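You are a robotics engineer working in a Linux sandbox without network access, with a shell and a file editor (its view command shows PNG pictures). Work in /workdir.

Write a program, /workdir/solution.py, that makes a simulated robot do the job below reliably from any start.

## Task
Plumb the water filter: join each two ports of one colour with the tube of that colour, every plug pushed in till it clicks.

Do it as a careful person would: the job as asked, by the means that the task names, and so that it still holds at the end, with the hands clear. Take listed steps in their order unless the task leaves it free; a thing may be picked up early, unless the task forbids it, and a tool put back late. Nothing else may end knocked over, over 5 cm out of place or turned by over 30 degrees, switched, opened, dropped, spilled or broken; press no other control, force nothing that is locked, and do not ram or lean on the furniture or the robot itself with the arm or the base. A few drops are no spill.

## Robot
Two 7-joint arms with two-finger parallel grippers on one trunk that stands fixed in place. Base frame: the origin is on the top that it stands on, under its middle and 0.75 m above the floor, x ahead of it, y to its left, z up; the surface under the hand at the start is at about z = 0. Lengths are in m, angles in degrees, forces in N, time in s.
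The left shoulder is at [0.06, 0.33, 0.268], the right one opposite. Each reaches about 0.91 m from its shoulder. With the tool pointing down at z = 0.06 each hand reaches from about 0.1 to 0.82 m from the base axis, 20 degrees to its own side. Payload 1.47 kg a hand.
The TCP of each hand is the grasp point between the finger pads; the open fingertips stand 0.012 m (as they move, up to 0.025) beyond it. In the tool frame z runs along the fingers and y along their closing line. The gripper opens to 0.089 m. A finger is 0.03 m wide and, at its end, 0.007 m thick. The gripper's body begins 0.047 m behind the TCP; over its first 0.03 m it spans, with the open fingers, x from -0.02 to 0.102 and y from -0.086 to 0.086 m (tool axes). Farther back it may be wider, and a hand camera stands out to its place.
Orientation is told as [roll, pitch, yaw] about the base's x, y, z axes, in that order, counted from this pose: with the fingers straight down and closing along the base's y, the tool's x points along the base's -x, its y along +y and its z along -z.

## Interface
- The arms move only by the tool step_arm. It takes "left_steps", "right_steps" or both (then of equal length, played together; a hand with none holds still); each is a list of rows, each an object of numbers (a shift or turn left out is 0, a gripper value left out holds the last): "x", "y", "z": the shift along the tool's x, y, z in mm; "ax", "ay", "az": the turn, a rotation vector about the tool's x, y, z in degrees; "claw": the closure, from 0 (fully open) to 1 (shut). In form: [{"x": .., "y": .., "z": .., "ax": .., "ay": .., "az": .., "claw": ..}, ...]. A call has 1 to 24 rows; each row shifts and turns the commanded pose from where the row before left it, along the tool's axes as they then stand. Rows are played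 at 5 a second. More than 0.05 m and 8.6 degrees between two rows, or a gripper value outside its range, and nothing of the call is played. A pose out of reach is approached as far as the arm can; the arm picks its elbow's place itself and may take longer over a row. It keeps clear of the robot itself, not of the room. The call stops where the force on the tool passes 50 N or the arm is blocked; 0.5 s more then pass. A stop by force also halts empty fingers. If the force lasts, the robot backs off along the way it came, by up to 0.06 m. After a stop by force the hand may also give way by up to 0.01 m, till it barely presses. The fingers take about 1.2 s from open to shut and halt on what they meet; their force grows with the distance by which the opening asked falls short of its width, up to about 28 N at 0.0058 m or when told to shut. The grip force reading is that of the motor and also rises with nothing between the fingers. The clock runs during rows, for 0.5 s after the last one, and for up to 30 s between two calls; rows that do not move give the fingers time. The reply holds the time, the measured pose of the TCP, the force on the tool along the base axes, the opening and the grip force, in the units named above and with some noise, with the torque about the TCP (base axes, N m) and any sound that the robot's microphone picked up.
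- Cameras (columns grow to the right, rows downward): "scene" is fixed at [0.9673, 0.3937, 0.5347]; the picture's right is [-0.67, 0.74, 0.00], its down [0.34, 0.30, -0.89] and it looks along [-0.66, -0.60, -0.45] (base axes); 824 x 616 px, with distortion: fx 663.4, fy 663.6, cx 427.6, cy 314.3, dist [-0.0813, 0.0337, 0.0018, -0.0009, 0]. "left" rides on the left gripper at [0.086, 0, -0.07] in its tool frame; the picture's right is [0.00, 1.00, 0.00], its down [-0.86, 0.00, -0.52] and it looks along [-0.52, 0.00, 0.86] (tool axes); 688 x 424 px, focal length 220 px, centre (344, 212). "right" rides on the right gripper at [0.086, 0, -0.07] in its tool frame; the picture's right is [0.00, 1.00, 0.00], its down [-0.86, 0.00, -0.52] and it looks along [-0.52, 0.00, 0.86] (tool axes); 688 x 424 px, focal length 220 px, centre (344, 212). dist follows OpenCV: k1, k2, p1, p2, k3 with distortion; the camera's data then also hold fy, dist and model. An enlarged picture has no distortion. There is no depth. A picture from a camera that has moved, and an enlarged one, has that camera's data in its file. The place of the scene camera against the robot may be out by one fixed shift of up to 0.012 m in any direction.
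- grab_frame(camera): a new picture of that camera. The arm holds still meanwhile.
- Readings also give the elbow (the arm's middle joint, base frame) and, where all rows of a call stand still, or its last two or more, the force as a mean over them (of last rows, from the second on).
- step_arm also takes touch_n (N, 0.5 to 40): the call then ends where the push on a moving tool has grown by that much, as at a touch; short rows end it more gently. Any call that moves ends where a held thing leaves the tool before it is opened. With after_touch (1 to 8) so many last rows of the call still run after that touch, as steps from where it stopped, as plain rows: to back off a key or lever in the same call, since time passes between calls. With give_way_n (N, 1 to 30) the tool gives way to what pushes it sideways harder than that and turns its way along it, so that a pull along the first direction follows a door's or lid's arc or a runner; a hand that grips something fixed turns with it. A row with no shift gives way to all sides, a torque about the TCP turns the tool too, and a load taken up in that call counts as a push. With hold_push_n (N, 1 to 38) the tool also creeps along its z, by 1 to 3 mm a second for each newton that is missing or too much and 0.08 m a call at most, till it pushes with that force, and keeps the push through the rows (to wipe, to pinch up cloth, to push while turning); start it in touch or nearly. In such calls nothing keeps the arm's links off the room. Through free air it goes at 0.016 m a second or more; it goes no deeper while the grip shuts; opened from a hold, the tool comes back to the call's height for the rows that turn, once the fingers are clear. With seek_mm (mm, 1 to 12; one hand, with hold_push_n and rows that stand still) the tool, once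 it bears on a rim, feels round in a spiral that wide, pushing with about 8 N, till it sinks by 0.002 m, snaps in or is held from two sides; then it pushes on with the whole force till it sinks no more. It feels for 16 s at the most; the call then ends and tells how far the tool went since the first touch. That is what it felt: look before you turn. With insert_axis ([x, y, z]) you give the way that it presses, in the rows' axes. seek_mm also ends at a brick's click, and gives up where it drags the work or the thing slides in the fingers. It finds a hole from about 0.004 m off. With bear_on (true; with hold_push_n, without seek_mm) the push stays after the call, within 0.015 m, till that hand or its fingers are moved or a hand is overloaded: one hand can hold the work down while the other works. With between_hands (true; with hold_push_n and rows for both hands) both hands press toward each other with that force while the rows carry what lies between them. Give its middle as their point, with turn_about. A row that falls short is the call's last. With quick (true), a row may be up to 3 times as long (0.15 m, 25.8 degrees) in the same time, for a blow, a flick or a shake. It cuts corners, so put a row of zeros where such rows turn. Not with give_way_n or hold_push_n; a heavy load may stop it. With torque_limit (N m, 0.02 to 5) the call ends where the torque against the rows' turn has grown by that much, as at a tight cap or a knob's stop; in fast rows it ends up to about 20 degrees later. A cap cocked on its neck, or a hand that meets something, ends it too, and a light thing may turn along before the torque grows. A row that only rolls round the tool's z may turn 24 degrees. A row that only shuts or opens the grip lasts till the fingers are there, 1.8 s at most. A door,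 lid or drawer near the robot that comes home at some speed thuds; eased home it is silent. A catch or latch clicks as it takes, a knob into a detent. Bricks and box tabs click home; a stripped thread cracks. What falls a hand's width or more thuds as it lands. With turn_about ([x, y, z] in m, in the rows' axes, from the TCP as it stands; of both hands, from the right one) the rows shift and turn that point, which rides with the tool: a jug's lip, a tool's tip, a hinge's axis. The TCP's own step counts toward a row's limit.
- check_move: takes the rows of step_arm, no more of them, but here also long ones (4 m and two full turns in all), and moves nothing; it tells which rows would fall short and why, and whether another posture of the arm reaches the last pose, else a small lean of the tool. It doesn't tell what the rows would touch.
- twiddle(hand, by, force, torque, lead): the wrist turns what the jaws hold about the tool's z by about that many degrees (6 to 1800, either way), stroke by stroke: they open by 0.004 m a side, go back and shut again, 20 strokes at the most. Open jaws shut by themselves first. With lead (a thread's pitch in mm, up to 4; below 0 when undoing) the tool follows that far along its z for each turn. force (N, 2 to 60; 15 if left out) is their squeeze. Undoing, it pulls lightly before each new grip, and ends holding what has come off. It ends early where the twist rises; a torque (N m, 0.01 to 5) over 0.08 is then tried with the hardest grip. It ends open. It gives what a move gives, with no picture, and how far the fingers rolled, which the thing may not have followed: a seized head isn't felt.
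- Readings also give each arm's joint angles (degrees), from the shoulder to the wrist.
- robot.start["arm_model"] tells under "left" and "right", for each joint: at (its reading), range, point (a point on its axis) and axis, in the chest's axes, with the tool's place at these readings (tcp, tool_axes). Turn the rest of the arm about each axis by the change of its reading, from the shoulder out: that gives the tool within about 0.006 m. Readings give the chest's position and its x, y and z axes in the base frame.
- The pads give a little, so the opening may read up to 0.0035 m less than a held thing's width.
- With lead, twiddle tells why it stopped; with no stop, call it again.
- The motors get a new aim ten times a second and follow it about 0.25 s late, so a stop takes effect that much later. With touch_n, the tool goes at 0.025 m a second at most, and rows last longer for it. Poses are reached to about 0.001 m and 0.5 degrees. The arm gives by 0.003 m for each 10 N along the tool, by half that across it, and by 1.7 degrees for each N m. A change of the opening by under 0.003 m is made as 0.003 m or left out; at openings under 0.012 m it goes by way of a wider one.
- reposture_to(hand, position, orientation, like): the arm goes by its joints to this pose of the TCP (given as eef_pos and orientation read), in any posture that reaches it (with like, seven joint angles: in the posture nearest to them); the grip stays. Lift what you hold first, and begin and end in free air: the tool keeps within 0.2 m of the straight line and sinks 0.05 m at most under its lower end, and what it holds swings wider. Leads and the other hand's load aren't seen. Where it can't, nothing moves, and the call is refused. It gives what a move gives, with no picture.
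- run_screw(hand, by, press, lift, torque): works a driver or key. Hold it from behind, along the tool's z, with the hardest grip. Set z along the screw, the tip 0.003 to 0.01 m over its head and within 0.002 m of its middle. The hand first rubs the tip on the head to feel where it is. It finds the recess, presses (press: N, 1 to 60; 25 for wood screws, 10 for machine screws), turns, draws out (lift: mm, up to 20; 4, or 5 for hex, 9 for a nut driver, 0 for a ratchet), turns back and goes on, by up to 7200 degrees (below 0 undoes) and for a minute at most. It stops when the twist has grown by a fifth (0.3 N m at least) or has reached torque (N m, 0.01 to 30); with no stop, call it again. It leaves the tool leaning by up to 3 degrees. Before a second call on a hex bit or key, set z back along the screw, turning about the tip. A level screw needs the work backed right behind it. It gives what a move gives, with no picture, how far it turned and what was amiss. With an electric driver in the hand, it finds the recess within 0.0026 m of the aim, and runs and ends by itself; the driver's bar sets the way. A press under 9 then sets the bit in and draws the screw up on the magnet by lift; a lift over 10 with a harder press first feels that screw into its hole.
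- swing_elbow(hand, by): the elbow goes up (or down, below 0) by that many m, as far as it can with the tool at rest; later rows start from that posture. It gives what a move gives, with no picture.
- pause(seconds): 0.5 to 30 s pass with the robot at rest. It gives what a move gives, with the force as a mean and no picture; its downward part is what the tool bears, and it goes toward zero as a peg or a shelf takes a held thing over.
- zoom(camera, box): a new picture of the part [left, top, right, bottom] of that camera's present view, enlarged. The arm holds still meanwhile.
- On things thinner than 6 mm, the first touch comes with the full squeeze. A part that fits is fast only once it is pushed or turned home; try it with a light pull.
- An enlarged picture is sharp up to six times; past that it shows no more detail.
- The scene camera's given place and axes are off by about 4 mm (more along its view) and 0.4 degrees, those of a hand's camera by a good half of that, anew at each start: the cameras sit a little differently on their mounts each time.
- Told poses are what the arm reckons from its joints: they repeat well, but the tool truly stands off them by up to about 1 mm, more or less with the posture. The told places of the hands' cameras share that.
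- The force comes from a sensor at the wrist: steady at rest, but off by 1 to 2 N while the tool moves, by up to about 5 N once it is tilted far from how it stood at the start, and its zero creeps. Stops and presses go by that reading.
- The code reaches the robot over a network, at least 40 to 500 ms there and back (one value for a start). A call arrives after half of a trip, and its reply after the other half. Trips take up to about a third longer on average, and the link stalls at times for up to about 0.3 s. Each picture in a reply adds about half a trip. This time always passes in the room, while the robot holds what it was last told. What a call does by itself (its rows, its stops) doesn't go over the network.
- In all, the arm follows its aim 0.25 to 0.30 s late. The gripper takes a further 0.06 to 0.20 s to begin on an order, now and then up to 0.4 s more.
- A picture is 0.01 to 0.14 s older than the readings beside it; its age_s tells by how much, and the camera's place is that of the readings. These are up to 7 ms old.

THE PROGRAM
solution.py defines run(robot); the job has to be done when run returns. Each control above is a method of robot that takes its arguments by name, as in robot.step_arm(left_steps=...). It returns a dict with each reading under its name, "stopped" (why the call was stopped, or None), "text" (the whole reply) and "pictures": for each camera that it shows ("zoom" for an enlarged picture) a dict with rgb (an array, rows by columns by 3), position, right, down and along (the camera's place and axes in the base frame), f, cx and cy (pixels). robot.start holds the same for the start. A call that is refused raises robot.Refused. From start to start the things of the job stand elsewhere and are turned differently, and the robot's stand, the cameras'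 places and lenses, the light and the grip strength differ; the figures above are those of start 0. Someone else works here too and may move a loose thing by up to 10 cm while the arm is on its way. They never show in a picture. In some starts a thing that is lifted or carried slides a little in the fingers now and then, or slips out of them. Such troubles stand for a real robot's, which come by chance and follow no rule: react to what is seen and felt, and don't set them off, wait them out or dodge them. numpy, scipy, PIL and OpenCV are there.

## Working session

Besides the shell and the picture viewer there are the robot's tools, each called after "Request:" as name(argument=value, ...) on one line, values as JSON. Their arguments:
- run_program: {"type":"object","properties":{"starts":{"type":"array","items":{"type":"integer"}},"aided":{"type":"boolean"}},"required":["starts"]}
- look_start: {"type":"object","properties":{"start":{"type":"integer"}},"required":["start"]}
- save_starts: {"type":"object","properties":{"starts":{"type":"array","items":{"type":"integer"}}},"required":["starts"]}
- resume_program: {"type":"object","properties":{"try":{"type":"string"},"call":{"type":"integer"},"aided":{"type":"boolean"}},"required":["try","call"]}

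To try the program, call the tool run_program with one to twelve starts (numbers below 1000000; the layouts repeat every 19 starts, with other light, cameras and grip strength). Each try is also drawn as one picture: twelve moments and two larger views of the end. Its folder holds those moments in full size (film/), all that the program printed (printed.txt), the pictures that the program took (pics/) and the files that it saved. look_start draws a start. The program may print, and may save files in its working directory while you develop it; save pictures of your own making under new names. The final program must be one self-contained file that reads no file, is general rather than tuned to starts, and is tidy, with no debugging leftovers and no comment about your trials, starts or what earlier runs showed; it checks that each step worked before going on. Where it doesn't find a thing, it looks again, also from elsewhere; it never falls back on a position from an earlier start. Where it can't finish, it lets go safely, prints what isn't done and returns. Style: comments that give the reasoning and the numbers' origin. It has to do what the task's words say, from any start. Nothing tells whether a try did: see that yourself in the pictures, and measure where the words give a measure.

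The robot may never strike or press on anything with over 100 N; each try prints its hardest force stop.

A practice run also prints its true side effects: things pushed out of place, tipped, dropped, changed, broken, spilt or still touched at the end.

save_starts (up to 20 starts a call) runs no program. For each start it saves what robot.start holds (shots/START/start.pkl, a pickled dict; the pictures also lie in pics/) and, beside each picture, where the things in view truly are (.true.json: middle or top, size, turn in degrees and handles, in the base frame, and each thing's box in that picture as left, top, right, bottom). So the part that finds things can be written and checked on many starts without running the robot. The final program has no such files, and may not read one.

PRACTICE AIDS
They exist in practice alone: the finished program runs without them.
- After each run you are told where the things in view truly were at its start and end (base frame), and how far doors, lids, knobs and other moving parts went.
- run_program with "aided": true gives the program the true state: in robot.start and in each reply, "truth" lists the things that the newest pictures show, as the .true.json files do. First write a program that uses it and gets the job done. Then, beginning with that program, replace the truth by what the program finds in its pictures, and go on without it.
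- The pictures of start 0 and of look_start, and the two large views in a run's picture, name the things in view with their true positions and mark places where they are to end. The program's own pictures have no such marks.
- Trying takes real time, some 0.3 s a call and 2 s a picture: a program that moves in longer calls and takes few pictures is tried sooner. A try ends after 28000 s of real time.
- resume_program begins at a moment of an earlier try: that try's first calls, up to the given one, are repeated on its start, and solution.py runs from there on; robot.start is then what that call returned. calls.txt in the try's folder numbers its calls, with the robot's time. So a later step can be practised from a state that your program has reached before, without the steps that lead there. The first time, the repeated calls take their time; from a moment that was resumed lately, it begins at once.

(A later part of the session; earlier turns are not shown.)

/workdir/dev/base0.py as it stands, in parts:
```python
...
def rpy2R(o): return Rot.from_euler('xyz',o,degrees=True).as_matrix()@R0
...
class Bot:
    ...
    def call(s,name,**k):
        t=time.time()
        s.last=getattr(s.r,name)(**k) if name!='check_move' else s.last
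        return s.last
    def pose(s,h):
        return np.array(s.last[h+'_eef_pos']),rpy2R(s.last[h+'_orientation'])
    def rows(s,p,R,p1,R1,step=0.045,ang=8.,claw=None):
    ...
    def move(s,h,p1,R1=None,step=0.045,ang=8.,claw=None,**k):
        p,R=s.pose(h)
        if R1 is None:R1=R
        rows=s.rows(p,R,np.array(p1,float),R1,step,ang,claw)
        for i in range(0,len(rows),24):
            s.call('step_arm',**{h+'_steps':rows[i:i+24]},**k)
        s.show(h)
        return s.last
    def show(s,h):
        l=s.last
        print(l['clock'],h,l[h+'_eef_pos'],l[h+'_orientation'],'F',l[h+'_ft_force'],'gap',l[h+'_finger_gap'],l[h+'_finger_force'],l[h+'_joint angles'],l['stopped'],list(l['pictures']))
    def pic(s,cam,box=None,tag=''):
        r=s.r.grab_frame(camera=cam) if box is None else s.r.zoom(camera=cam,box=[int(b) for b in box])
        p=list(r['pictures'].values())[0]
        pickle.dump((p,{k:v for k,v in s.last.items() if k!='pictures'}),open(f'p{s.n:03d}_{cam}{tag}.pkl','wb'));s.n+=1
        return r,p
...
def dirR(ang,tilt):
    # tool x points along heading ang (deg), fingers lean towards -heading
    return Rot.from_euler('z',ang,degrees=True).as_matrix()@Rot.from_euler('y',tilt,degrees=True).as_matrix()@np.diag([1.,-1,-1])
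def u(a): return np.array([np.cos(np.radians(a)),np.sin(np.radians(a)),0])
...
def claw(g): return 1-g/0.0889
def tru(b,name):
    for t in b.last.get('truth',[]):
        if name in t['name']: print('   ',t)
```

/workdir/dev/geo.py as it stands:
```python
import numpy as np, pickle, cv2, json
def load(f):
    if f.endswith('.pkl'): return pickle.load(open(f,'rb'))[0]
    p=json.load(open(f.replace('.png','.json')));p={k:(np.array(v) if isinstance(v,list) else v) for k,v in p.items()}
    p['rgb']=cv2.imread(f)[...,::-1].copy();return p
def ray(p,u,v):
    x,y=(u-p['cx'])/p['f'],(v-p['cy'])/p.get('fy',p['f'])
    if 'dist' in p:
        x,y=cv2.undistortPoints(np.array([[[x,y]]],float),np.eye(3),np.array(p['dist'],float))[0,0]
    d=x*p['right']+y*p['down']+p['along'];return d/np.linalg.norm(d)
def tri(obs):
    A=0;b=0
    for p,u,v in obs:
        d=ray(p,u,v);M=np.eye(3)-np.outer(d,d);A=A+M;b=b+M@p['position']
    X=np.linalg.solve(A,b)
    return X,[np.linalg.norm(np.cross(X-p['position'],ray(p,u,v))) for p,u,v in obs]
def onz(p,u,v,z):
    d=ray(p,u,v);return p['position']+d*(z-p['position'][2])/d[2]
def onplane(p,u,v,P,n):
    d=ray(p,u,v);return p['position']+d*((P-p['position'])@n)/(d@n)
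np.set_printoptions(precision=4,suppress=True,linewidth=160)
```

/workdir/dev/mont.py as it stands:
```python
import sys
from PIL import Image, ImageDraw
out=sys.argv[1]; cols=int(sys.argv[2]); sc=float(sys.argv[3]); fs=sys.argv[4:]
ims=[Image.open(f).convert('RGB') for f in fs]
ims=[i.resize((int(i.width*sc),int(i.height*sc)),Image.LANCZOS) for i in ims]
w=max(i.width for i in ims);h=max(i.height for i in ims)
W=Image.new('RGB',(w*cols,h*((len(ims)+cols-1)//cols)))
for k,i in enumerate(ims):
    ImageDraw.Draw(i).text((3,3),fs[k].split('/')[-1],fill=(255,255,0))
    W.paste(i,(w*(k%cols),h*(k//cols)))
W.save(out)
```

```bash
cd /workdir/runs/005_start5/; cut -c1-250 printed.txt | grep -v "^left_\|^chest\|elbow"; cd pics;  python3 /workdir/dev/mont.py /tmp/a.png 3 0.8 $(ls *.png | grep -v ^000)
```

```text
3.0 right [0.3814, -0.0891, 0.3844] [-0.2, -0.2, -89.9] F [-0.2, -0.1, 0.2] gap 0.0889 0.0 [30.2, -13.7, 5.6, 105.5, 1.3, 88.4, -54.4] None []
6.1 right [0.3816, -0.0893, 0.3844] [-0.1, 0.2, 179.9] F [0.1, -0.2, 0.4] gap 0.0889 0.1 [19.8, -14.6, 14.3, 106.0, 3.5, 87.9, 33.6] None []
8.5 left [0.35, 0.3994, 0.3502] [0.0, 0.0, 0.0] F [0.1, 0.2, 0.2] gap 0.0889 0.1 [56.8, -55.0, -39.6, 125.2, -32.1, 100.7, -155.2] None []
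12.3 left [0.3505, 0.4005, 0.3502] [0.1, 0.0, 90.1] F [0.0, -0.1, -0.1] gap 0.0889 0.0 [31.2, -42.0, -29.1, 126.9, -19.0, 91.3, -81.6] None []
15.3 left [0.3494, 0.3994, 0.3503] [-0.2, 0.1, 180.0] F [0.3, 0.0, 0.2] gap 0.0889 0.1 [7.5, -36.6, -14.2, 127.9, -8.6, 87.7, -3.7] None []
17.5 right [0.4998, -0.1601, 0.0606] [0.0, -0.1, 179.9] F [0.1, 0.1, 0.6] gap 0.0125 0.1 [13.4, 15.7, 7.7, 127.8, -3.5, 36.8, 23.8] None []
20.8 right [0.5004, -0.1592, 0.025] [0.0, 0.0, 179.9] F [0.0, 0.1, 0.3] gap 0.0125 0.0 [14.0, 20.7, 7.0, 128.1, -4.8, 31.4, 24.7] stopped in row 14 (right hand): the force on the tool changed by as much as was asked; the commanded pose now lies on th
clock: 20.8
right_eef_pos: [0.5004, -0.1592, 0.025]
right_orientation: [0.0, 0.0, 179.9]
right_ft_force: [0.0, 0.1, 0.3]
right_torque: [-0.03, 0.02, 0.01]
right_finger_gap: 0.0125
right_finger_force: 0.0
right_joint angles: [14.0, 20.7, 7.0, 128.1, -4.8, 31.4, 24.7]
right joints allow a turn about the tool's z of: [190.0, -240.0]
stopped in row 14 (right hand): the force on the tool changed by as much as was asked; the commanded pose now lies on the row's line, as far along as the tool got
22.2 right [0.4998, -0.1606, 0.0598] [0.0, 0.1, 179.9] F [0.2, 0.0, 0.1] gap 0.0296 0.1 [13.4, 15.7, 7.7, 128.0, -3.5, 36.4, 23.7] None []
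25.6 right [0.5005, -0.1601, 0.0249] [0.0, 0.0, 179.9] F [0.0, 0.1, 0.3] gap 0.0296 0.1 [13.9, 20.6, 7.0, 128.2, -4.8, 31.4, 24.6] stopped in row 14 (right hand): the force on the tool changed by as much as was asked; the commanded pose now lies on t
26.6 right [0.4988, -0.1598, 0.0799] [0.0, 0.1, -179.6] F [0.6, -0.4, 0.4] gap 0.0296 0.0 [13.2, 13.0, 8.1, 127.7, -2.9, 39.3, 22.9] None []
29.6 left [0.3603, 0.2506, 0.2503] [-0.3, 0.3, -90.0] F [0.2, 0.1, 0.3] gap 0.0889 0.1 [-8.0, -34.4, 19.1, 142.3, 11.0, 71.2, 94.2] None []
31.1 left [0.4004, 0.0989, 0.161] [0.2, -35.1, -90.3] F [-0.2, -0.4, 0.1] gap 0.0889 0.1 [6.4, -11.8, 15.0, 146.6, 54.8, 45.2, 70.9] None []
32.5 right [0.4026, -0.1854, 0.0771] [-0.3, -10.1, 164.0] F [-0.2, -0.1, 0.3] gap 0.0296 0.0 [11.8, 2.2, 8.2, 140.9, 8.3, 45.2, 29.9] None []
34.1 right [0.4036, -0.1846, 0.0272] [0.3, -10.1, 164.0] F [-0.2, 0.1, 0.5] gap 0.0296 0.0 [12.2, 10.3, 8.2, 141.6, 7.2, 36.7, 30.3] None []
35.6 right [0.404, -0.1849, 0.0293] [0.3, -10.0, 163.9] F [-1.6, -1.3, 5.1] gap 0.0143 27.4 [12.3, 9.9, 8.2, 141.6, 7.1, 37.0, 30.5] None []
    {'name': 'green tube', 'centre': [0.482, -0.237, 0.004], 'corners': [[0.544, -0.23, 0.004], [0.414, -0.188, 0.007], [0.398, -0.245, 0.007], [0.538, -0.273, 0.003]], 'top_z': 0.007}
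    {'name': 'green plug', 'centre': [0.371, -0.238, 0.007], 'size': [0.015, 0.013, 0.043], 'yaw': 74.0, 'tilt': 90, 'foot_top_z': [0.0, 0.013]}
    {'name': 'green plug', 'centre': [0.388, -0.181, 0.007], 'size': [0.015, 0.013, 0.043], 'yaw': 76.0, 'tilt': 90, 'foot_top_z': [-0.001, 0.015]}
37.0 right [0.4021, -0.1847, 0.055] [-0.3, -10.1, 164.1] F [0.1, -0.2, -0.2] gap 0.014 27.9 [11.9, 5.4, 8.4, 141.7, 8.2, 41.2, 29.7] None []
    {'name': 'green tube', 'centre': [0.481, -0.237, 0.014], 'corners': [[0.546, -0.235, 0.014], [0.413, -0.187, 0.032], [0.397, -0.247, 0.007], [0.538, -0.27, 0.004]], 'top_z': 0.032}
    {'name': 'green plug', 'centre': [0.371, -0.24, 0.007], 'size': [0.015, 0.013, 0.043], 'yaw': 74.0, 'tilt': 90, 'foot_top_z': [-0.001, 0.015]}
    {'name': 'green plug', 'centre': [0.386, -0.18, 0.032], 'size': [0.015, 0.013, 0.043], 'yaw': 75.0, 'tilt': 90, 'foot_top_z': [0.024, 0.041]}
38.9 right [0.3285, -0.093, 0.0559] [0.4, -9.9, 174.7] F [0.1, 0.0, 0.0] gap 0.014 28.4 [21.2, 2.9, 17.3, 145.0, 8.9, 40.0, 36.6] None []
    {'name': 'green tube', 'centre': [0.429, -0.14, 0.014], 'corners': [[0.492, -0.141, 0.004], [0.475, -0.101, 0.015], [0.339, -0.094, 0.033], [0.377, -0.228, 0.007]], 'top_z': 0.033}
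    {'name': 'green plug', 'centre': [0.355, -0.244, 0.007], 'size': [0.015, 0.013, 0.043], 'yaw': 127.0, 'tilt': 90, 'foot_top_z': [-0.001, 0.015]}
    {'name': 'green plug', 'centre': [0.312, -0.092, 0.033], 'size': [0.015, 0.013, 0.043], 'yaw': 86.0, 'tilt': 90, 'foot_top_z': [0.025, 0.042]}
clock: 56.9
right_eef_pos: [0.3227, -0.0885, 0.0631]
right_orientation: [0.3, -9.4, 174.6]
right_ft_force: [6.0, -1.5, -0.7]
right_mean force: [7.92, -0.73, -0.51]
right_torque: [-0.15, -0.15, 0.06]
right_finger_gap: 0.0133
right_finger_force: 27.3
right_joint angles: [21.7, 1.1, 18.0, 145.6, 9.4, 40.6, 37.5]
right joints allow a turn about the tool's z of: [130.0, -210.0]
the right tool went since the first touch: [-0.0005, 0.0041, 0.006]
    {'name': 'green tube', 'centre': [0.424, -0.134, 0.02], 'corners': [[0.486, -0.133, 0.007], [0.471, -0.096, 0.026], [0.334, -0.089, 0.041], [0.374, -0.224, 0.007]], 'top_z': 0.041}
    {'name': 'green plug', 'centre': [0.353, -0.242, 0.007], 'size': [0.015, 0.013, 0.043], 'yaw': 131.0, 'tilt': 90, 'foot_top_z': [-0.001, 0.016]}
    {'name': 'green plug', 'centre': [0.307, -0.087, 0.038], 'size': [0.015, 0.013, 0.043], 'yaw': 89.0, 'tilt': 84, 'foot_top_z': [0.027, 0.049]}
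58.7 right [0.3228, -0.0884, 0.0631] [0.2, -9.4, 174.6] F [0.1, 0.7, 0.0] gap 0.0247 0.1 [21.7, 1.1, 18.1, 145.6, 9.4, 40.6, 37.5] None []
60.1 right [0.3496, -0.0913, 0.1216] [0.1, -10.4, 174.7] F [0.2, 0.2, -0.3] gap 0.0247 0.0 [19.8, -3.2, 16.2, 138.1, 9.5, 53.3, 34.9] None []
    {'name': 'green tube', 'centre': [0.425, -0.134, 0.006], 'corners': [[0.488, -0.135, 0.008], [0.472, -0.094, 0.008], [0.334, -0.091, 0.007], [0.373, -0.22, 0.007]], 'top_z': 0.009}
    {'name': 'green plug', 'centre': [0.351, -0.238, 0.007], 'size': [0.015, 0.013, 0.043], 'yaw': 129.0, 'tilt': 90, 'foot_top_z': [0.0, 0.013]}
    {'name': 'green plug', 'centre': [0.307, -0.09, 0.007], 'size': [0.015, 0.013, 0.043], 'yaw': 87.0, 'tilt': 90, 'foot_top_z': [0.0, 0.013]}
```

View /tmp/a.png

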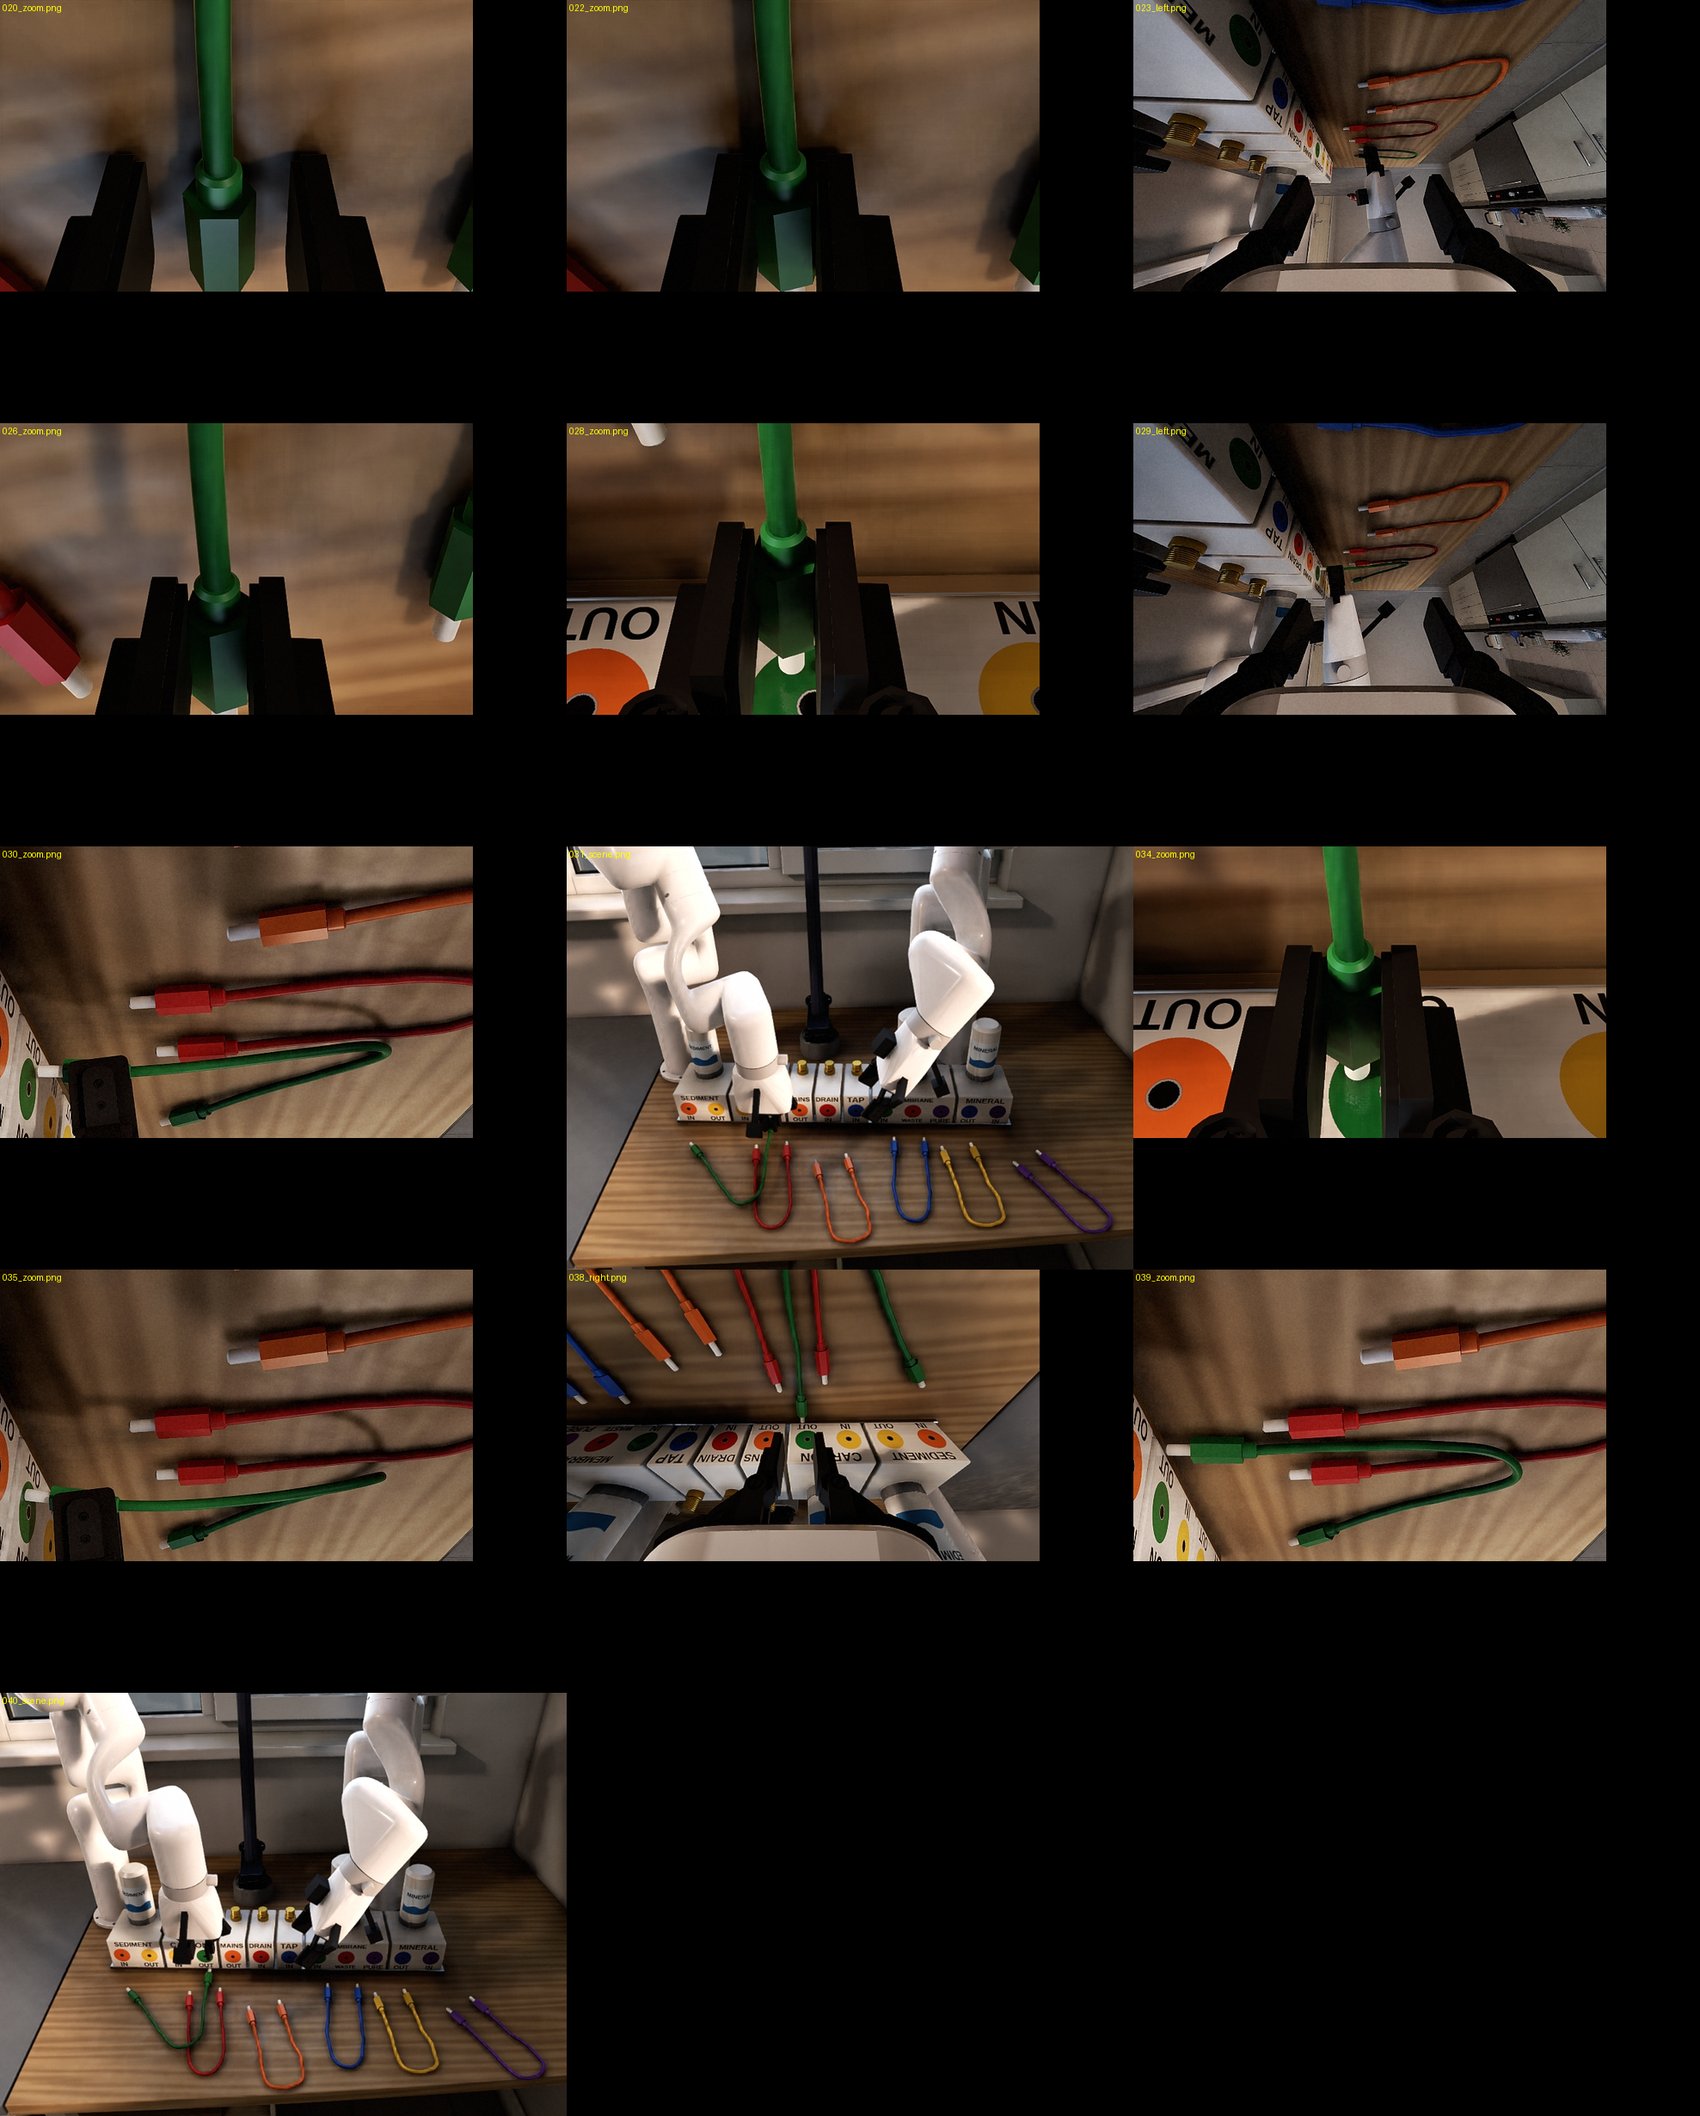

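```bash
cd /workdir; cat runs/005_start5/calls.txt | sed -n 18,34p; cat > dev/e4.py <<'EOF'
def run(robot):
    b=Bot(robot)
    p,R=b.pose('right');a=-5.3;R=dirR(a,10)
    p=np.array([0.3285,-0.093,0.0559])+np.array([0,-0.0032,0.003])
    b.call('step_arm',right_steps=b.rows(*b.pose('right'),p,R))
    b.show('right')
    b.pic('right',[286,230,401,301]);tru(b,'green plug')
    d=R.T@(-u(a))
    for i in range(16):
        st=2.0 if i>0 else 6
        b.call('step_arm',right_steps=[dict(x=float(d[0]*st),y=float(d[1]*st),z=float(d[2]*st)),{},{}]);b.show('right')
        print([l for l in b.last['text'].split('\n') if not l.startswith(('left','right','chest','clock'))],b.last['right_mean force'],b.last['right_torque'])
        if i in(2,6): b.pic('right',[286,230,401,301]);tru(b,'green plug')
        if b.last['right_mean force'][0]>25: break
    b.pic('right',[286,230,401,301]);b.pic('left',[258,130,430,236]);tru(b,'green plug')
    b.call('step_arm',right_steps=[dict(claw=claw(.025))]);b.show('right')
    p,_=b.pose('right')
    b.move('right',p+Z*0.06+u(a)*0.03,R,step=0.02)
    b.pic('right');b.pic('left',[258,130,430,236]);tru(b,'green')
EOF
cat dev/base0.py dev/e4.py > solution.py
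```

```text
18 35.7 s grab_frame
19 37.0 s step_arm
20 37.0 s zoom
21 38.9 s step_arm
22 38.9 s zoom
23 39.0 s grab_frame
24 39.1 s zoom
25 39.2 s grab_frame
26 56.9 s step_arm
27 56.9 s zoom
28 57.0 s zoom
29 58.7 s step_arm
30 60.1 s step_arm
31 60.1 s grab_frame
32 60.2 s zoom
33 60.4 s grab_frame
```

Request:
resume_program(try="005_start5", call=21, aided=true)

```text
start 5: the program ran to its end; ended at 55 s after 20 calls; force stops 0; side effects: none; picture: runs/006_start5/film.png
truly, at the start (base frame, m): green tube middle [0.482, -0.238, 0.004]; green plug middle [0.371, -0.238, 0.007], turned 74.0 degrees; green plug middle [0.387, -0.18, 0.007], turned 74.0 degrees; red tube middle [0.474, -0.081, 0.004]; red plug middle [0.372, -0.122, 0.007], turned 96.0 degrees; red plug middle [0.366, -0.062, 0.007], turned 96.0 degrees; orange tube middle [0.516, 0.049, 0.004]; orange plug middle [0.419, -0.001, 0.007], turned 102.0 degrees; orange plug middle [0.406, 0.058, 0.007], turned 102.0 degrees; blue tube middle [0.475, 0.17, 0.004]; blue plug middle [0.367, 0.15, 0.007], turned 85.0 degrees; blue plug middle [0.372, 0.21, 0.007], turned 85.0 degrees; yellow tube middle [0.501, 0.285, 0.004]; yellow plug middle [0.399, 0.245, 0.007], turned 96.0 degrees; yellow plug middle [0.393, 0.305, 0.007], turned 96.0 degrees; purple tube middle [0.53, 0.455, 0.004]
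truly, at the end (base frame, m): green tube middle [0.425, -0.139, 0.006]; green plug middle [0.353, -0.24, 0.007], turned 128.0 degrees; green plug middle [0.305, -0.107, 0.007], turned 93.0 degrees; red tube middle [0.474, -0.081, 0.004]; red plug middle [0.372, -0.122, 0.007], turned 96.0 degrees; red plug middle [0.366, -0.062, 0.007], turned 96.0 degrees; orange tube middle [0.516, 0.049, 0.004]; orange plug middle [0.419, -0.001, 0.007], turned 102.0 degrees; orange plug middle [0.406, 0.058, 0.007], turned 102.0 degrees; blue tube middle [0.475, 0.17, 0.004]; blue plug middle [0.367, 0.15, 0.007], turned 85.0 degrees; blue plug middle [0.372, 0.21, 0.007], turned 85.0 degrees; yellow tube middle [0.501, 0.285, 0.004]; yellow plug middle [0.399, 0.245, 0.007], turned 96.0 degrees; yellow plug middle [0.393, 0.305, 0.007], turned 96.0 degrees; purple tube middle [0.53, 0.455, 0.004]
0.04]
45.9 right [0.3226, -0.0961, 0.0612] [-0.5, -8.7, 174.4] F [15.0, -3.7, -3.0] gap 0.0135 28.1 [21.4, 0.0, 17.5, 147.5, 10.3, 38.9, 36.2] None []
[] [14.89, -3.61, -3.02] [-0.04, -0.32, 0.06]
47.1 right [0.3223, -0.0961, 0.0621] [-0.5, -8.4, 174.4] F [18.1, -4.4, -2.7] gap 0.0135 28.9 [21.4, -0.4, 17.6, 147.8, 10.3, 38.7, 36.3] None []
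[] [17.83, -4.41, -2.73] [-0.11, -0.39, 0.09]
48.3 right [0.3217, -0.096, 0.0629] [-0.5, -8.3, 174.4] F [20.4, -7.0, -2.0] gap 0.0133 28.4 [21.5, -0.7, 17.6, 147.9, 10.2, 38.8, 36.5] None []
[] [20.18, -6.35, -2.13] [-0.18, -0.43, 0.18]
    {'name': 'green plug', 'centre': [0.355, -0.245, 0.007], 'size': [0.015, 0.013, 0.043], 'yaw': 129.0, 'tilt': 90, 'foot_top_z': [-0.001, 0.016]}
    {'name': 'green plug', 'centre': [0.307, -0.095, 0.039], 'size': [0.015, 0.013, 0.043], 'yaw': 87.0, 'tilt': 86, 'foot_top_z': [0.028, 0.049]}
49.6 right [0.3213, -0.0963, 0.0638] [-0.6, -8.0, 174.3] F [23.1, -6.5, -2.4] gap 0.0133 27.9 [21.6, -1.1, 17.7, 148.2, 10.3, 38.6, 36.6] None []
[] [23.01, -6.56, -2.49] [-0.16, -0.57, 0.15]
50.8 right [0.3209, -0.096, 0.0642] [-0.5, -7.9, 174.4] F [24.7, -8.5, -1.2] gap 0.0133 27.5 [21.6, -1.2, 17.7, 148.2, 10.2, 38.6, 36.8] None []
[] [24.87, -8.43, -1.34] [-0.2, -0.6, 0.21]
52.0 right [0.3199, -0.096, 0.065] [-0.7, -7.8, 174.3] F [26.8, -7.7, 0.2] gap 0.0133 28.0 [21.7, -1.6, 17.8, 148.6, 10.4, 38.5, 36.8] None []
[] [26.69, -7.74, 0.12] [-0.23, -0.61, 0.18]
    {'name': 'green plug', 'centre': [0.355, -0.245, 0.008], 'size': [0.015, 0.013, 0.043], 'yaw': 131.0, 'tilt': 90, 'foot_top_z': [-0.002, 0.017]}
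    {'name': 'green plug', 'centre': [0.307, -0.094, 0.04], 'size': [0.015, 0.013, 0.043], 'yaw': 89.0, 'tilt': 83, 'foot_top_z': [0.028, 0.052]}
53.8 right [0.3199, -0.0961, 0.0648] [-0.7, -7.8, 174.2] F [0.3, 0.1, 0.2] gap 0.0247 0.0 [21.6, -1.6, 17.9, 148.6, 10.5, 38.4, 36.8] None []
55.2 right [0.3371, -0.0966, 0.1189] [0.5, -12.2, 175.4] F [0.0, -0.3, 0.3] gap 0.0247 0.0 [19.9, -4.0, 16.1, 139.4, 10.6, 54.6, 33.6] None []
    {'name': 'green tube', 'centre': [0.425, -0.139, 0.006], 'corners': [[0.489, -0.136, 0.008], [0.47, -0.097, 0.008], [0.333, -0.106, 0.007], [0.374, -0.223, 0.007]], 'top_z': 0.009}
    {'name': 'green plug', 'centre': [0.353, -0.24, 0.007], 'size': [0.015, 0.013, 0.043], 'yaw': 128.0, 'tilt': 90, 'foot_top_z': [0.0, 0.013]}
    {'name': 'green plug', 'centre': [0.305, -0.107, 0.007], 'size': [0.015, 0.013, 0.043], 'yaw': 93.0, 'tilt': 90, 'foot_top_z': [0.0, 0.013]}
```

```bash
cd /workdir/runs/; cd $(ls -d * | tail -1); pwd; cut -c1-250 printed.txt | grep -v "^left_\|^chest\|elbow"; cd pics;  python3 /workdir/dev/mont.py /tmp/a.png 3 0.8 $(ls *.png | grep -v ^000 | tail -7)
```

```text
/workdir/runs/006_start5
39.7 right [0.3294, -0.0967, 0.0592] [-0.2, -10.0, 174.7] F [0.3, -0.4, -0.3] gap 0.014 27.9 [20.8, 1.9, 17.0, 145.5, 9.9, 40.3, 35.1] None []
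    {'name': 'green plug', 'centre': [0.355, -0.245, 0.007], 'size': [0.015, 0.013, 0.043], 'yaw': 127.0, 'tilt': 90, 'foot_top_z': [-0.001, 0.016]}
    {'name': 'green plug', 'centre': [0.313, -0.095, 0.037], 'size': [0.015, 0.013, 0.043], 'yaw': 86.0, 'tilt': 90, 'foot_top_z': [0.028, 0.045]}
41.0 right [0.323, -0.0961, 0.0591] [-0.2, -10.0, 174.7] F [0.3, 0.1, -0.3] gap 0.014 28.3 [21.1, 1.1, 17.4, 146.4, 10.4, 40.1, 35.4] None []
[] [0.37, 0.03, -0.33] [-0.02, 0.04, -0.01]
42.2 right [0.3228, -0.0962, 0.0594] [-0.2, -9.6, 174.7] F [4.3, -1.0, -1.4] gap 0.014 27.5 [21.2, 0.8, 17.4, 146.7, 10.3, 39.7, 35.6] None []
[] [4.11, -0.98, -1.38] [0.02, -0.03, -0.01]
43.4 right [0.3232, -0.0963, 0.0599] [-0.3, -9.3, 174.6] F [8.0, -1.3, -2.1] gap 0.014 27.3 [21.2, 0.5, 17.5, 147.0, 10.3, 39.4, 35.8] None []
[] [7.89, -1.31, -2.23] [-0.05, -0.14, 0.01]
    {'name': 'green plug', 'centre': [0.355, -0.245, 0.007], 'size': [0.015, 0.013, 0.043], 'yaw': 128.0, 'tilt': 90, 'foot_top_z': [-0.001, 0.016]}
    {'name': 'green plug', 'centre': [0.307, -0.095, 0.037], 'size': [0.015, 0.013, 0.043], 'yaw': 86.0, 'tilt': 89, 'foot_top_z': [0.028, 0.046]}
44.7 right [0.3231, -0.0963, 0.0601] [-0.4, -9.0, 174.5] F [11.6, -2.4, -2.6] gap 0.014 28.0 [21.3, 0.3, 17.5, 147.3, 10.3, 39.1, 36.0] None []
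[] [11.49, -2.41, -2.55] [-0.06, -0.22, 0.04]
45.9 right [0.3226, -0.0961, 0.0612] [-0.5, -8.7, 174.4] F [15.0, -3.7, -3.0] gap 0.0135 28.1 [21.4, 0.0, 17.5, 147.5, 10.3, 38.9, 36.2] None []
[] [14.89, -3.61, -3.02] [-0.04, -0.32, 0.06]
47.1 right [0.3223, -0.0961, 0.0621] [-0.5, -8.4, 174.4] F [18.1, -4.4, -2.7] gap 0.0135 28.9 [21.4, -0.4, 17.6, 147.8, 10.3, 38.7, 36.3] None []
[] [17.83, -4.41, -2.73] [-0.11, -0.39, 0.09]
48.3 right [0.3217, -0.096, 0.0629] [-0.5, -8.3, 174.4] F [20.4, -7.0, -2.0] gap 0.0133 28.4 [21.5, -0.7, 17.6, 147.9, 10.2, 38.8, 36.5] None []
[] [20.18, -6.35, -2.13] [-0.18, -0.43, 0.18]
    {'name': 'green plug', 'centre': [0.355, -0.245, 0.007], 'size': [0.015, 0.013, 0.043], 'yaw': 129.0, 'tilt': 90, 'foot_top_z': [-0.001, 0.016]}
    {'name': 'green plug', 'centre': [0.307, -0.095, 0.039], 'size': [0.015, 0.013, 0.043], 'yaw': 87.0, 'tilt': 86, 'foot_top_z': [0.028, 0.049]}
49.6 right [0.3213, -0.0963, 0.0638] [-0.6, -8.0, 174.3] F [23.1, -6.5, -2.4] gap 0.0133 27.9 [21.6, -1.1, 17.7, 148.2, 10.3, 38.6, 36.6] None []
[] [23.01, -6.56, -2.49] [-0.16, -0.57, 0.15]
50.8 right [0.3209, -0.096, 0.0642] [-0.5, -7.9, 174.4] F [24.7, -8.5, -1.2] gap 0.0133 27.5 [21.6, -1.2, 17.7, 148.2, 10.2, 38.6, 36.8] None []
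[] [24.87, -8.43, -1.34] [-0.2, -0.6, 0.21]
52.0 right [0.3199, -0.096, 0.065] [-0.7, -7.8, 174.3] F [26.8, -7.7, 0.2] gap 0.0133 28.0 [21.7, -1.6, 17.8, 148.6, 10.4, 38.5, 36.8] None []
[] [26.69, -7.74, 0.12] [-0.23, -0.61, 0.18]
    {'name': 'green plug', 'centre': [0.355, -0.245, 0.008], 'size': [0.015, 0.013, 0.043], 'yaw': 131.0, 'tilt': 90, 'foot_top_z': [-0.002, 0.017]}
    {'name': 'green plug', 'centre': [0.307, -0.094, 0.04], 'size': [0.015, 0.013, 0.043], 'yaw': 89.0, 'tilt': 83, 'foot_top_z': [0.028, 0.052]}
53.8 right [0.3199, -0.0961, 0.0648] [-0.7, -7.8, 174.2] F [0.3, 0.1, 0.2] gap 0.0247 0.0 [21.6, -1.6, 17.9, 148.6, 10.5, 38.4, 36.8] None []
55.2 right [0.3371, -0.0966, 0.1189] [0.5, -12.2, 175.4] F [0.0, -0.3, 0.3] gap 0.0247 0.0 [19.9, -4.0, 16.1, 139.4, 10.6, 54.6, 33.6] None []
    {'name': 'green tube', 'centre': [0.425, -0.139, 0.006], 'corners': [[0.489, -0.136, 0.008], [0.47, -0.097, 0.008], [0.333, -0.106, 0.007], [0.374, -0.223, 0.007]], 'top_z': 0.009}
    {'name': 'green plug', 'centre': [0.353, -0.24, 0.007], 'size': [0.015, 0.013, 0.043], 'yaw': 128.0, 'tilt': 90, 'foot_top_z': [0.0, 0.013]}
    {'name': 'green plug', 'centre': [0.305, -0.107, 0.007], 'size': [0.015, 0.013, 0.043], 'yaw': 93.0, 'tilt': 90, 'foot_top_z': [0.0, 0.013]}
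```

View /tmp/a.png

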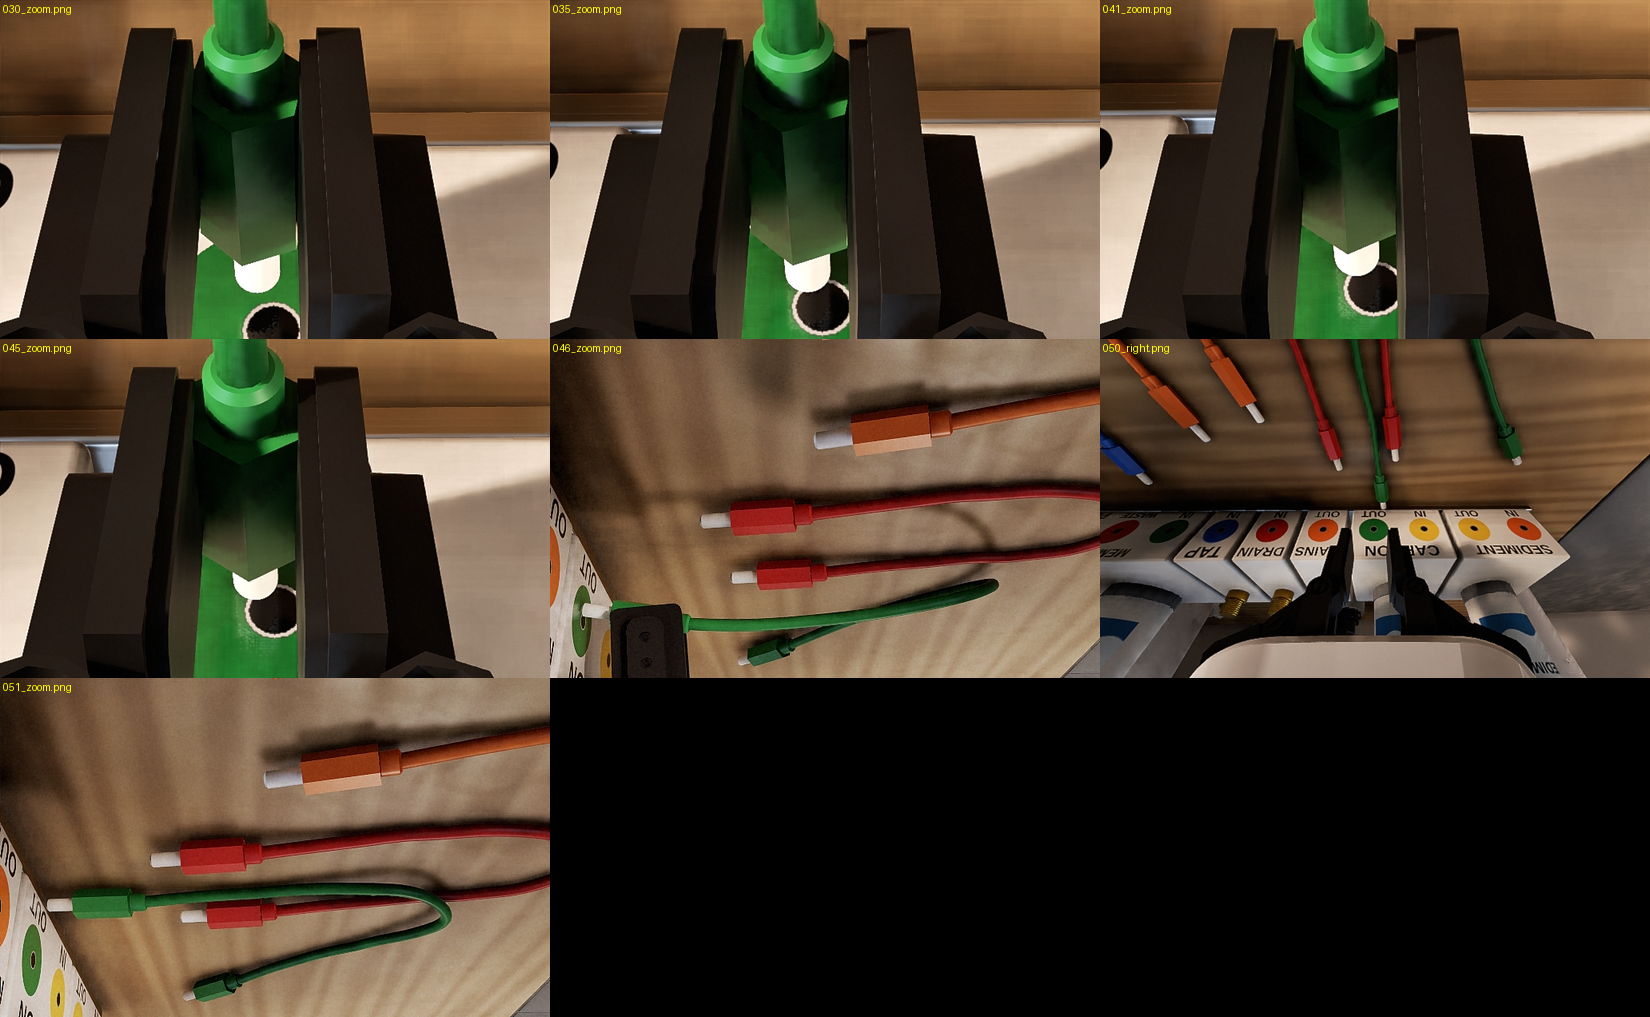

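```bash
cd /workdir/dev; python3 -c "
from geo import *
from PIL import Image
D='../runs/005_start5/pics/'
a=Image.open(D+'023_left.png').crop((260,160,460,360)).resize((800,800),Image.BICUBIC)
b=Image.open(D+'029_left.png').crop((220,160,420,360)).resize((800,800),Image.BICUBIC)
W=Image.new('RGB',(1600,800));W.paste(a,(0,0));W.paste(b,(800,0));W=W.point(lambda v:255*(v/255)**0.6);W.save('/tmp/a.png')
"
```

```text
(no output)
```

View /tmp/a.png

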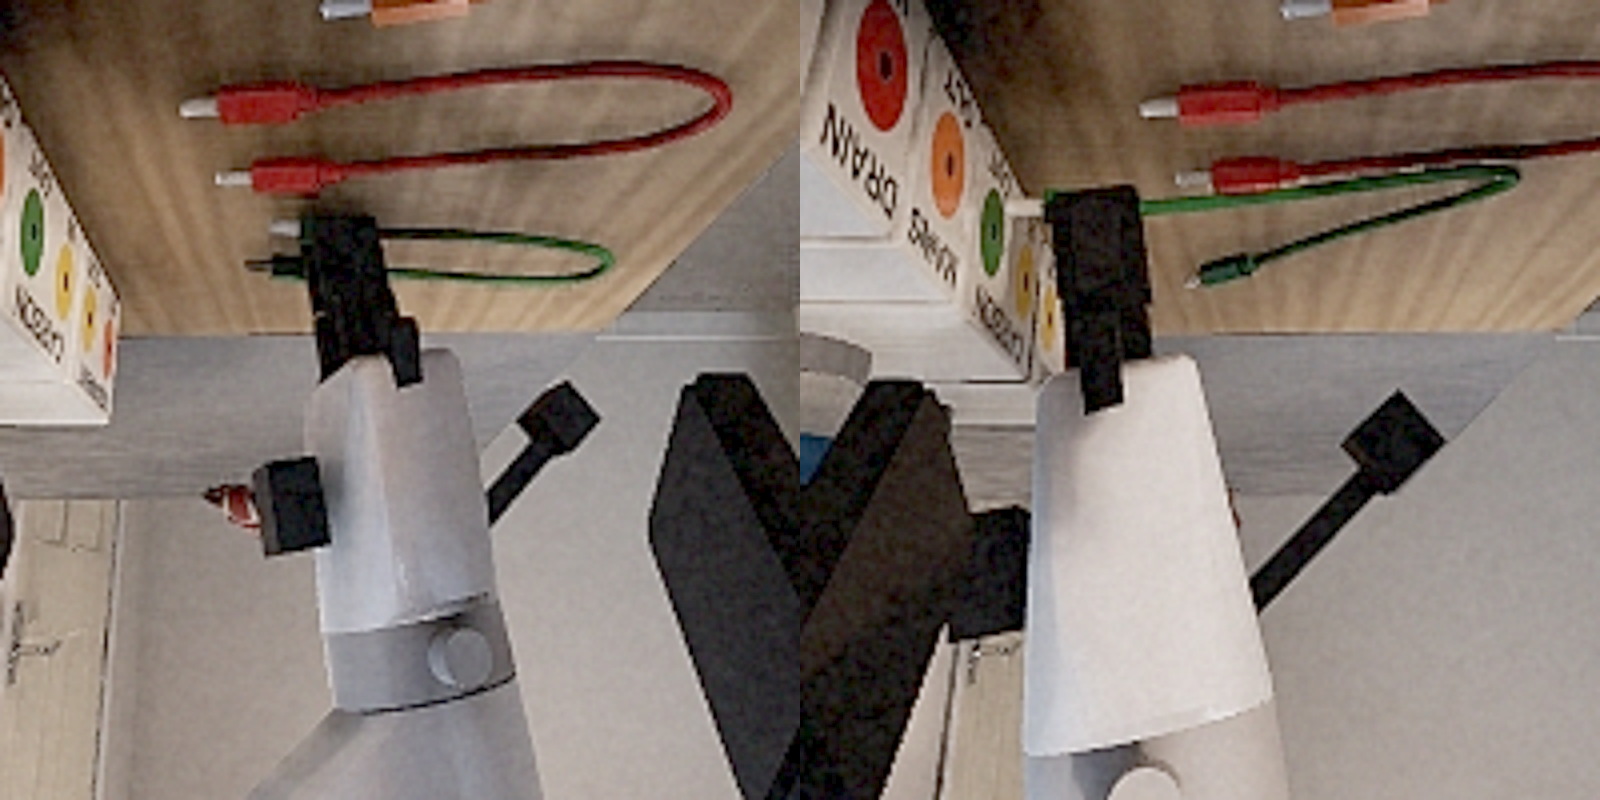

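```bash
cd /workdir/dev; python3 -c "
from geo import *
exec(open('base0.py').read())
D='../runs/005_start5/pics/'
p=load(D+'023_left.png');P=np.array([0.404, -0.1849, 0.0293]);R=rpy2R([0.3, -10.0, 163.9])
for n,x,y,off in [('box',252,465,.015),('box',265,555,.015),('body',305,400,0),('body',327,630,0),('wrist',333,708,0),('cam',600,418,.012),('cam',565,380,.012),('ft',305,218,.012),('ft',375,215,.012)]:
    print(n,R.T@(onplane(p,260+x/4,160+y/4,P+R[:,1]*-off,R[:,1])-P))
# canisters
s=load('../shots/5/pics/000_scene.png');l=load('../shots/5/pics/000_left.png');l2=load('../runs/004_start5/pics/016_left.png')
print('membrane top',tri([(s,506,243),(l,356,31)]),'mineral top',tri([(s,610,257),(l,506,55)]))
print('radius',onz(l,324,33,.225),onz(l,389,33,.225),onz(l,356,87,.225),onz(l,356,62,.225))
print('top edge',tri([(l,292,112),(s,440,353)]),tri([(l,292,112),(l2,433,161)]))
"
```

```text
box [-0.061 -0.015 -0.083]
box [-0.0607 -0.015  -0.1173]
body [-0.0306 -0.     -0.0575]
body [-0.0367 -0.     -0.1491]
wrist [-0.0392 -0.     -0.1765]
cam [ 0.1051 -0.012  -0.0852]
cam [ 0.0922 -0.012  -0.0658]
ft [-0.0201 -0.012   0.0236]
ft [ 0.0146 -0.012   0.0229]
membrane top (array([0.2254, 0.2034, 0.23  ]), [np.float64(0.007044992104121875), np.float64(0.007044992104121925)]) mineral top (array([0.2382, 0.3479, 0.2067]), [np.float64(0.00743012885205851), np.float64(0.007430128852058467)])
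radius [0.2248 0.1699 0.225 ] [0.2248 0.2243 0.225 ] [0.2641 0.1978 0.225 ] [0.2449 0.1972 0.225 ]
top edge (array([0.3002, 0.1129, 0.1043]), [np.float64(0.003341691498071769), np.float64(0.0033416914980718172)]) (array([0.3017, 0.1085, 0.0782]), [np.float64(0.004429151051563348), np.float64(0.004429151051563334)])
```

```bash
cd /workdir; cat > dev/e5.py <<'EOF'
def extra(b): return [l for l in b.last['text'].split('\n') if not l.startswith(('left','right','chest','clock'))]
def run(robot):
    b=Bot(robot)
    a=-5.3;R=dirR(a,10)
    p=np.array([0.3285,-0.093,0.0559])+np.array([0,-0.0052,0.0070])
    b.call('step_arm',right_steps=b.rows(*b.pose('right'),p,R))
    b.show('right')
    b.pic('right',[286,230,401,301]);tru(b,'green plug')
    d=R.T@(-u(a));tot=0
    for i in range(20):
        st=2.0 if i>0 else 6;tot+=st
        b.call('step_arm',right_steps=[dict(x=float(d[0]*st),y=float(d[1]*st),z=float(d[2]*st)),{},{}]);b.show('right')
        print(tot,extra(b),b.last['right_mean force'],b.last['right_torque'])
        if i in(1,4): b.pic('right',[286,230,401,301]);tru(b,'green plug')
        if b.last['right_mean force'][0]>28: break
    b.pic('right',[286,230,401,301]);b.pic('left',[258,130,430,236]);tru(b,'green plug')
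    for i in range(8):
        st=-3
        b.call('step_arm',right_steps=[dict(x=float(d[0]*st),y=float(d[1]*st),z=float(d[2]*st)),{},{}]);b.show('right')
        print(extra(b),b.last['right_mean force'],b.last['right_torque'])
        if b.last['right_mean force'][0]<-8: break
    b.call('step_arm',right_steps=[dict(claw=claw(.025))]);b.show('right')
    p,_=b.pose('right')
    b.move('right',p+Z*0.06+u(a)*0.03,R,step=0.02)
    b.pic('right');b.pic('left',[258,130,430,236]);tru(b,'green')
EOF
cat dev/base0.py dev/e5.py > solution.py
```

```text
(no output)
```

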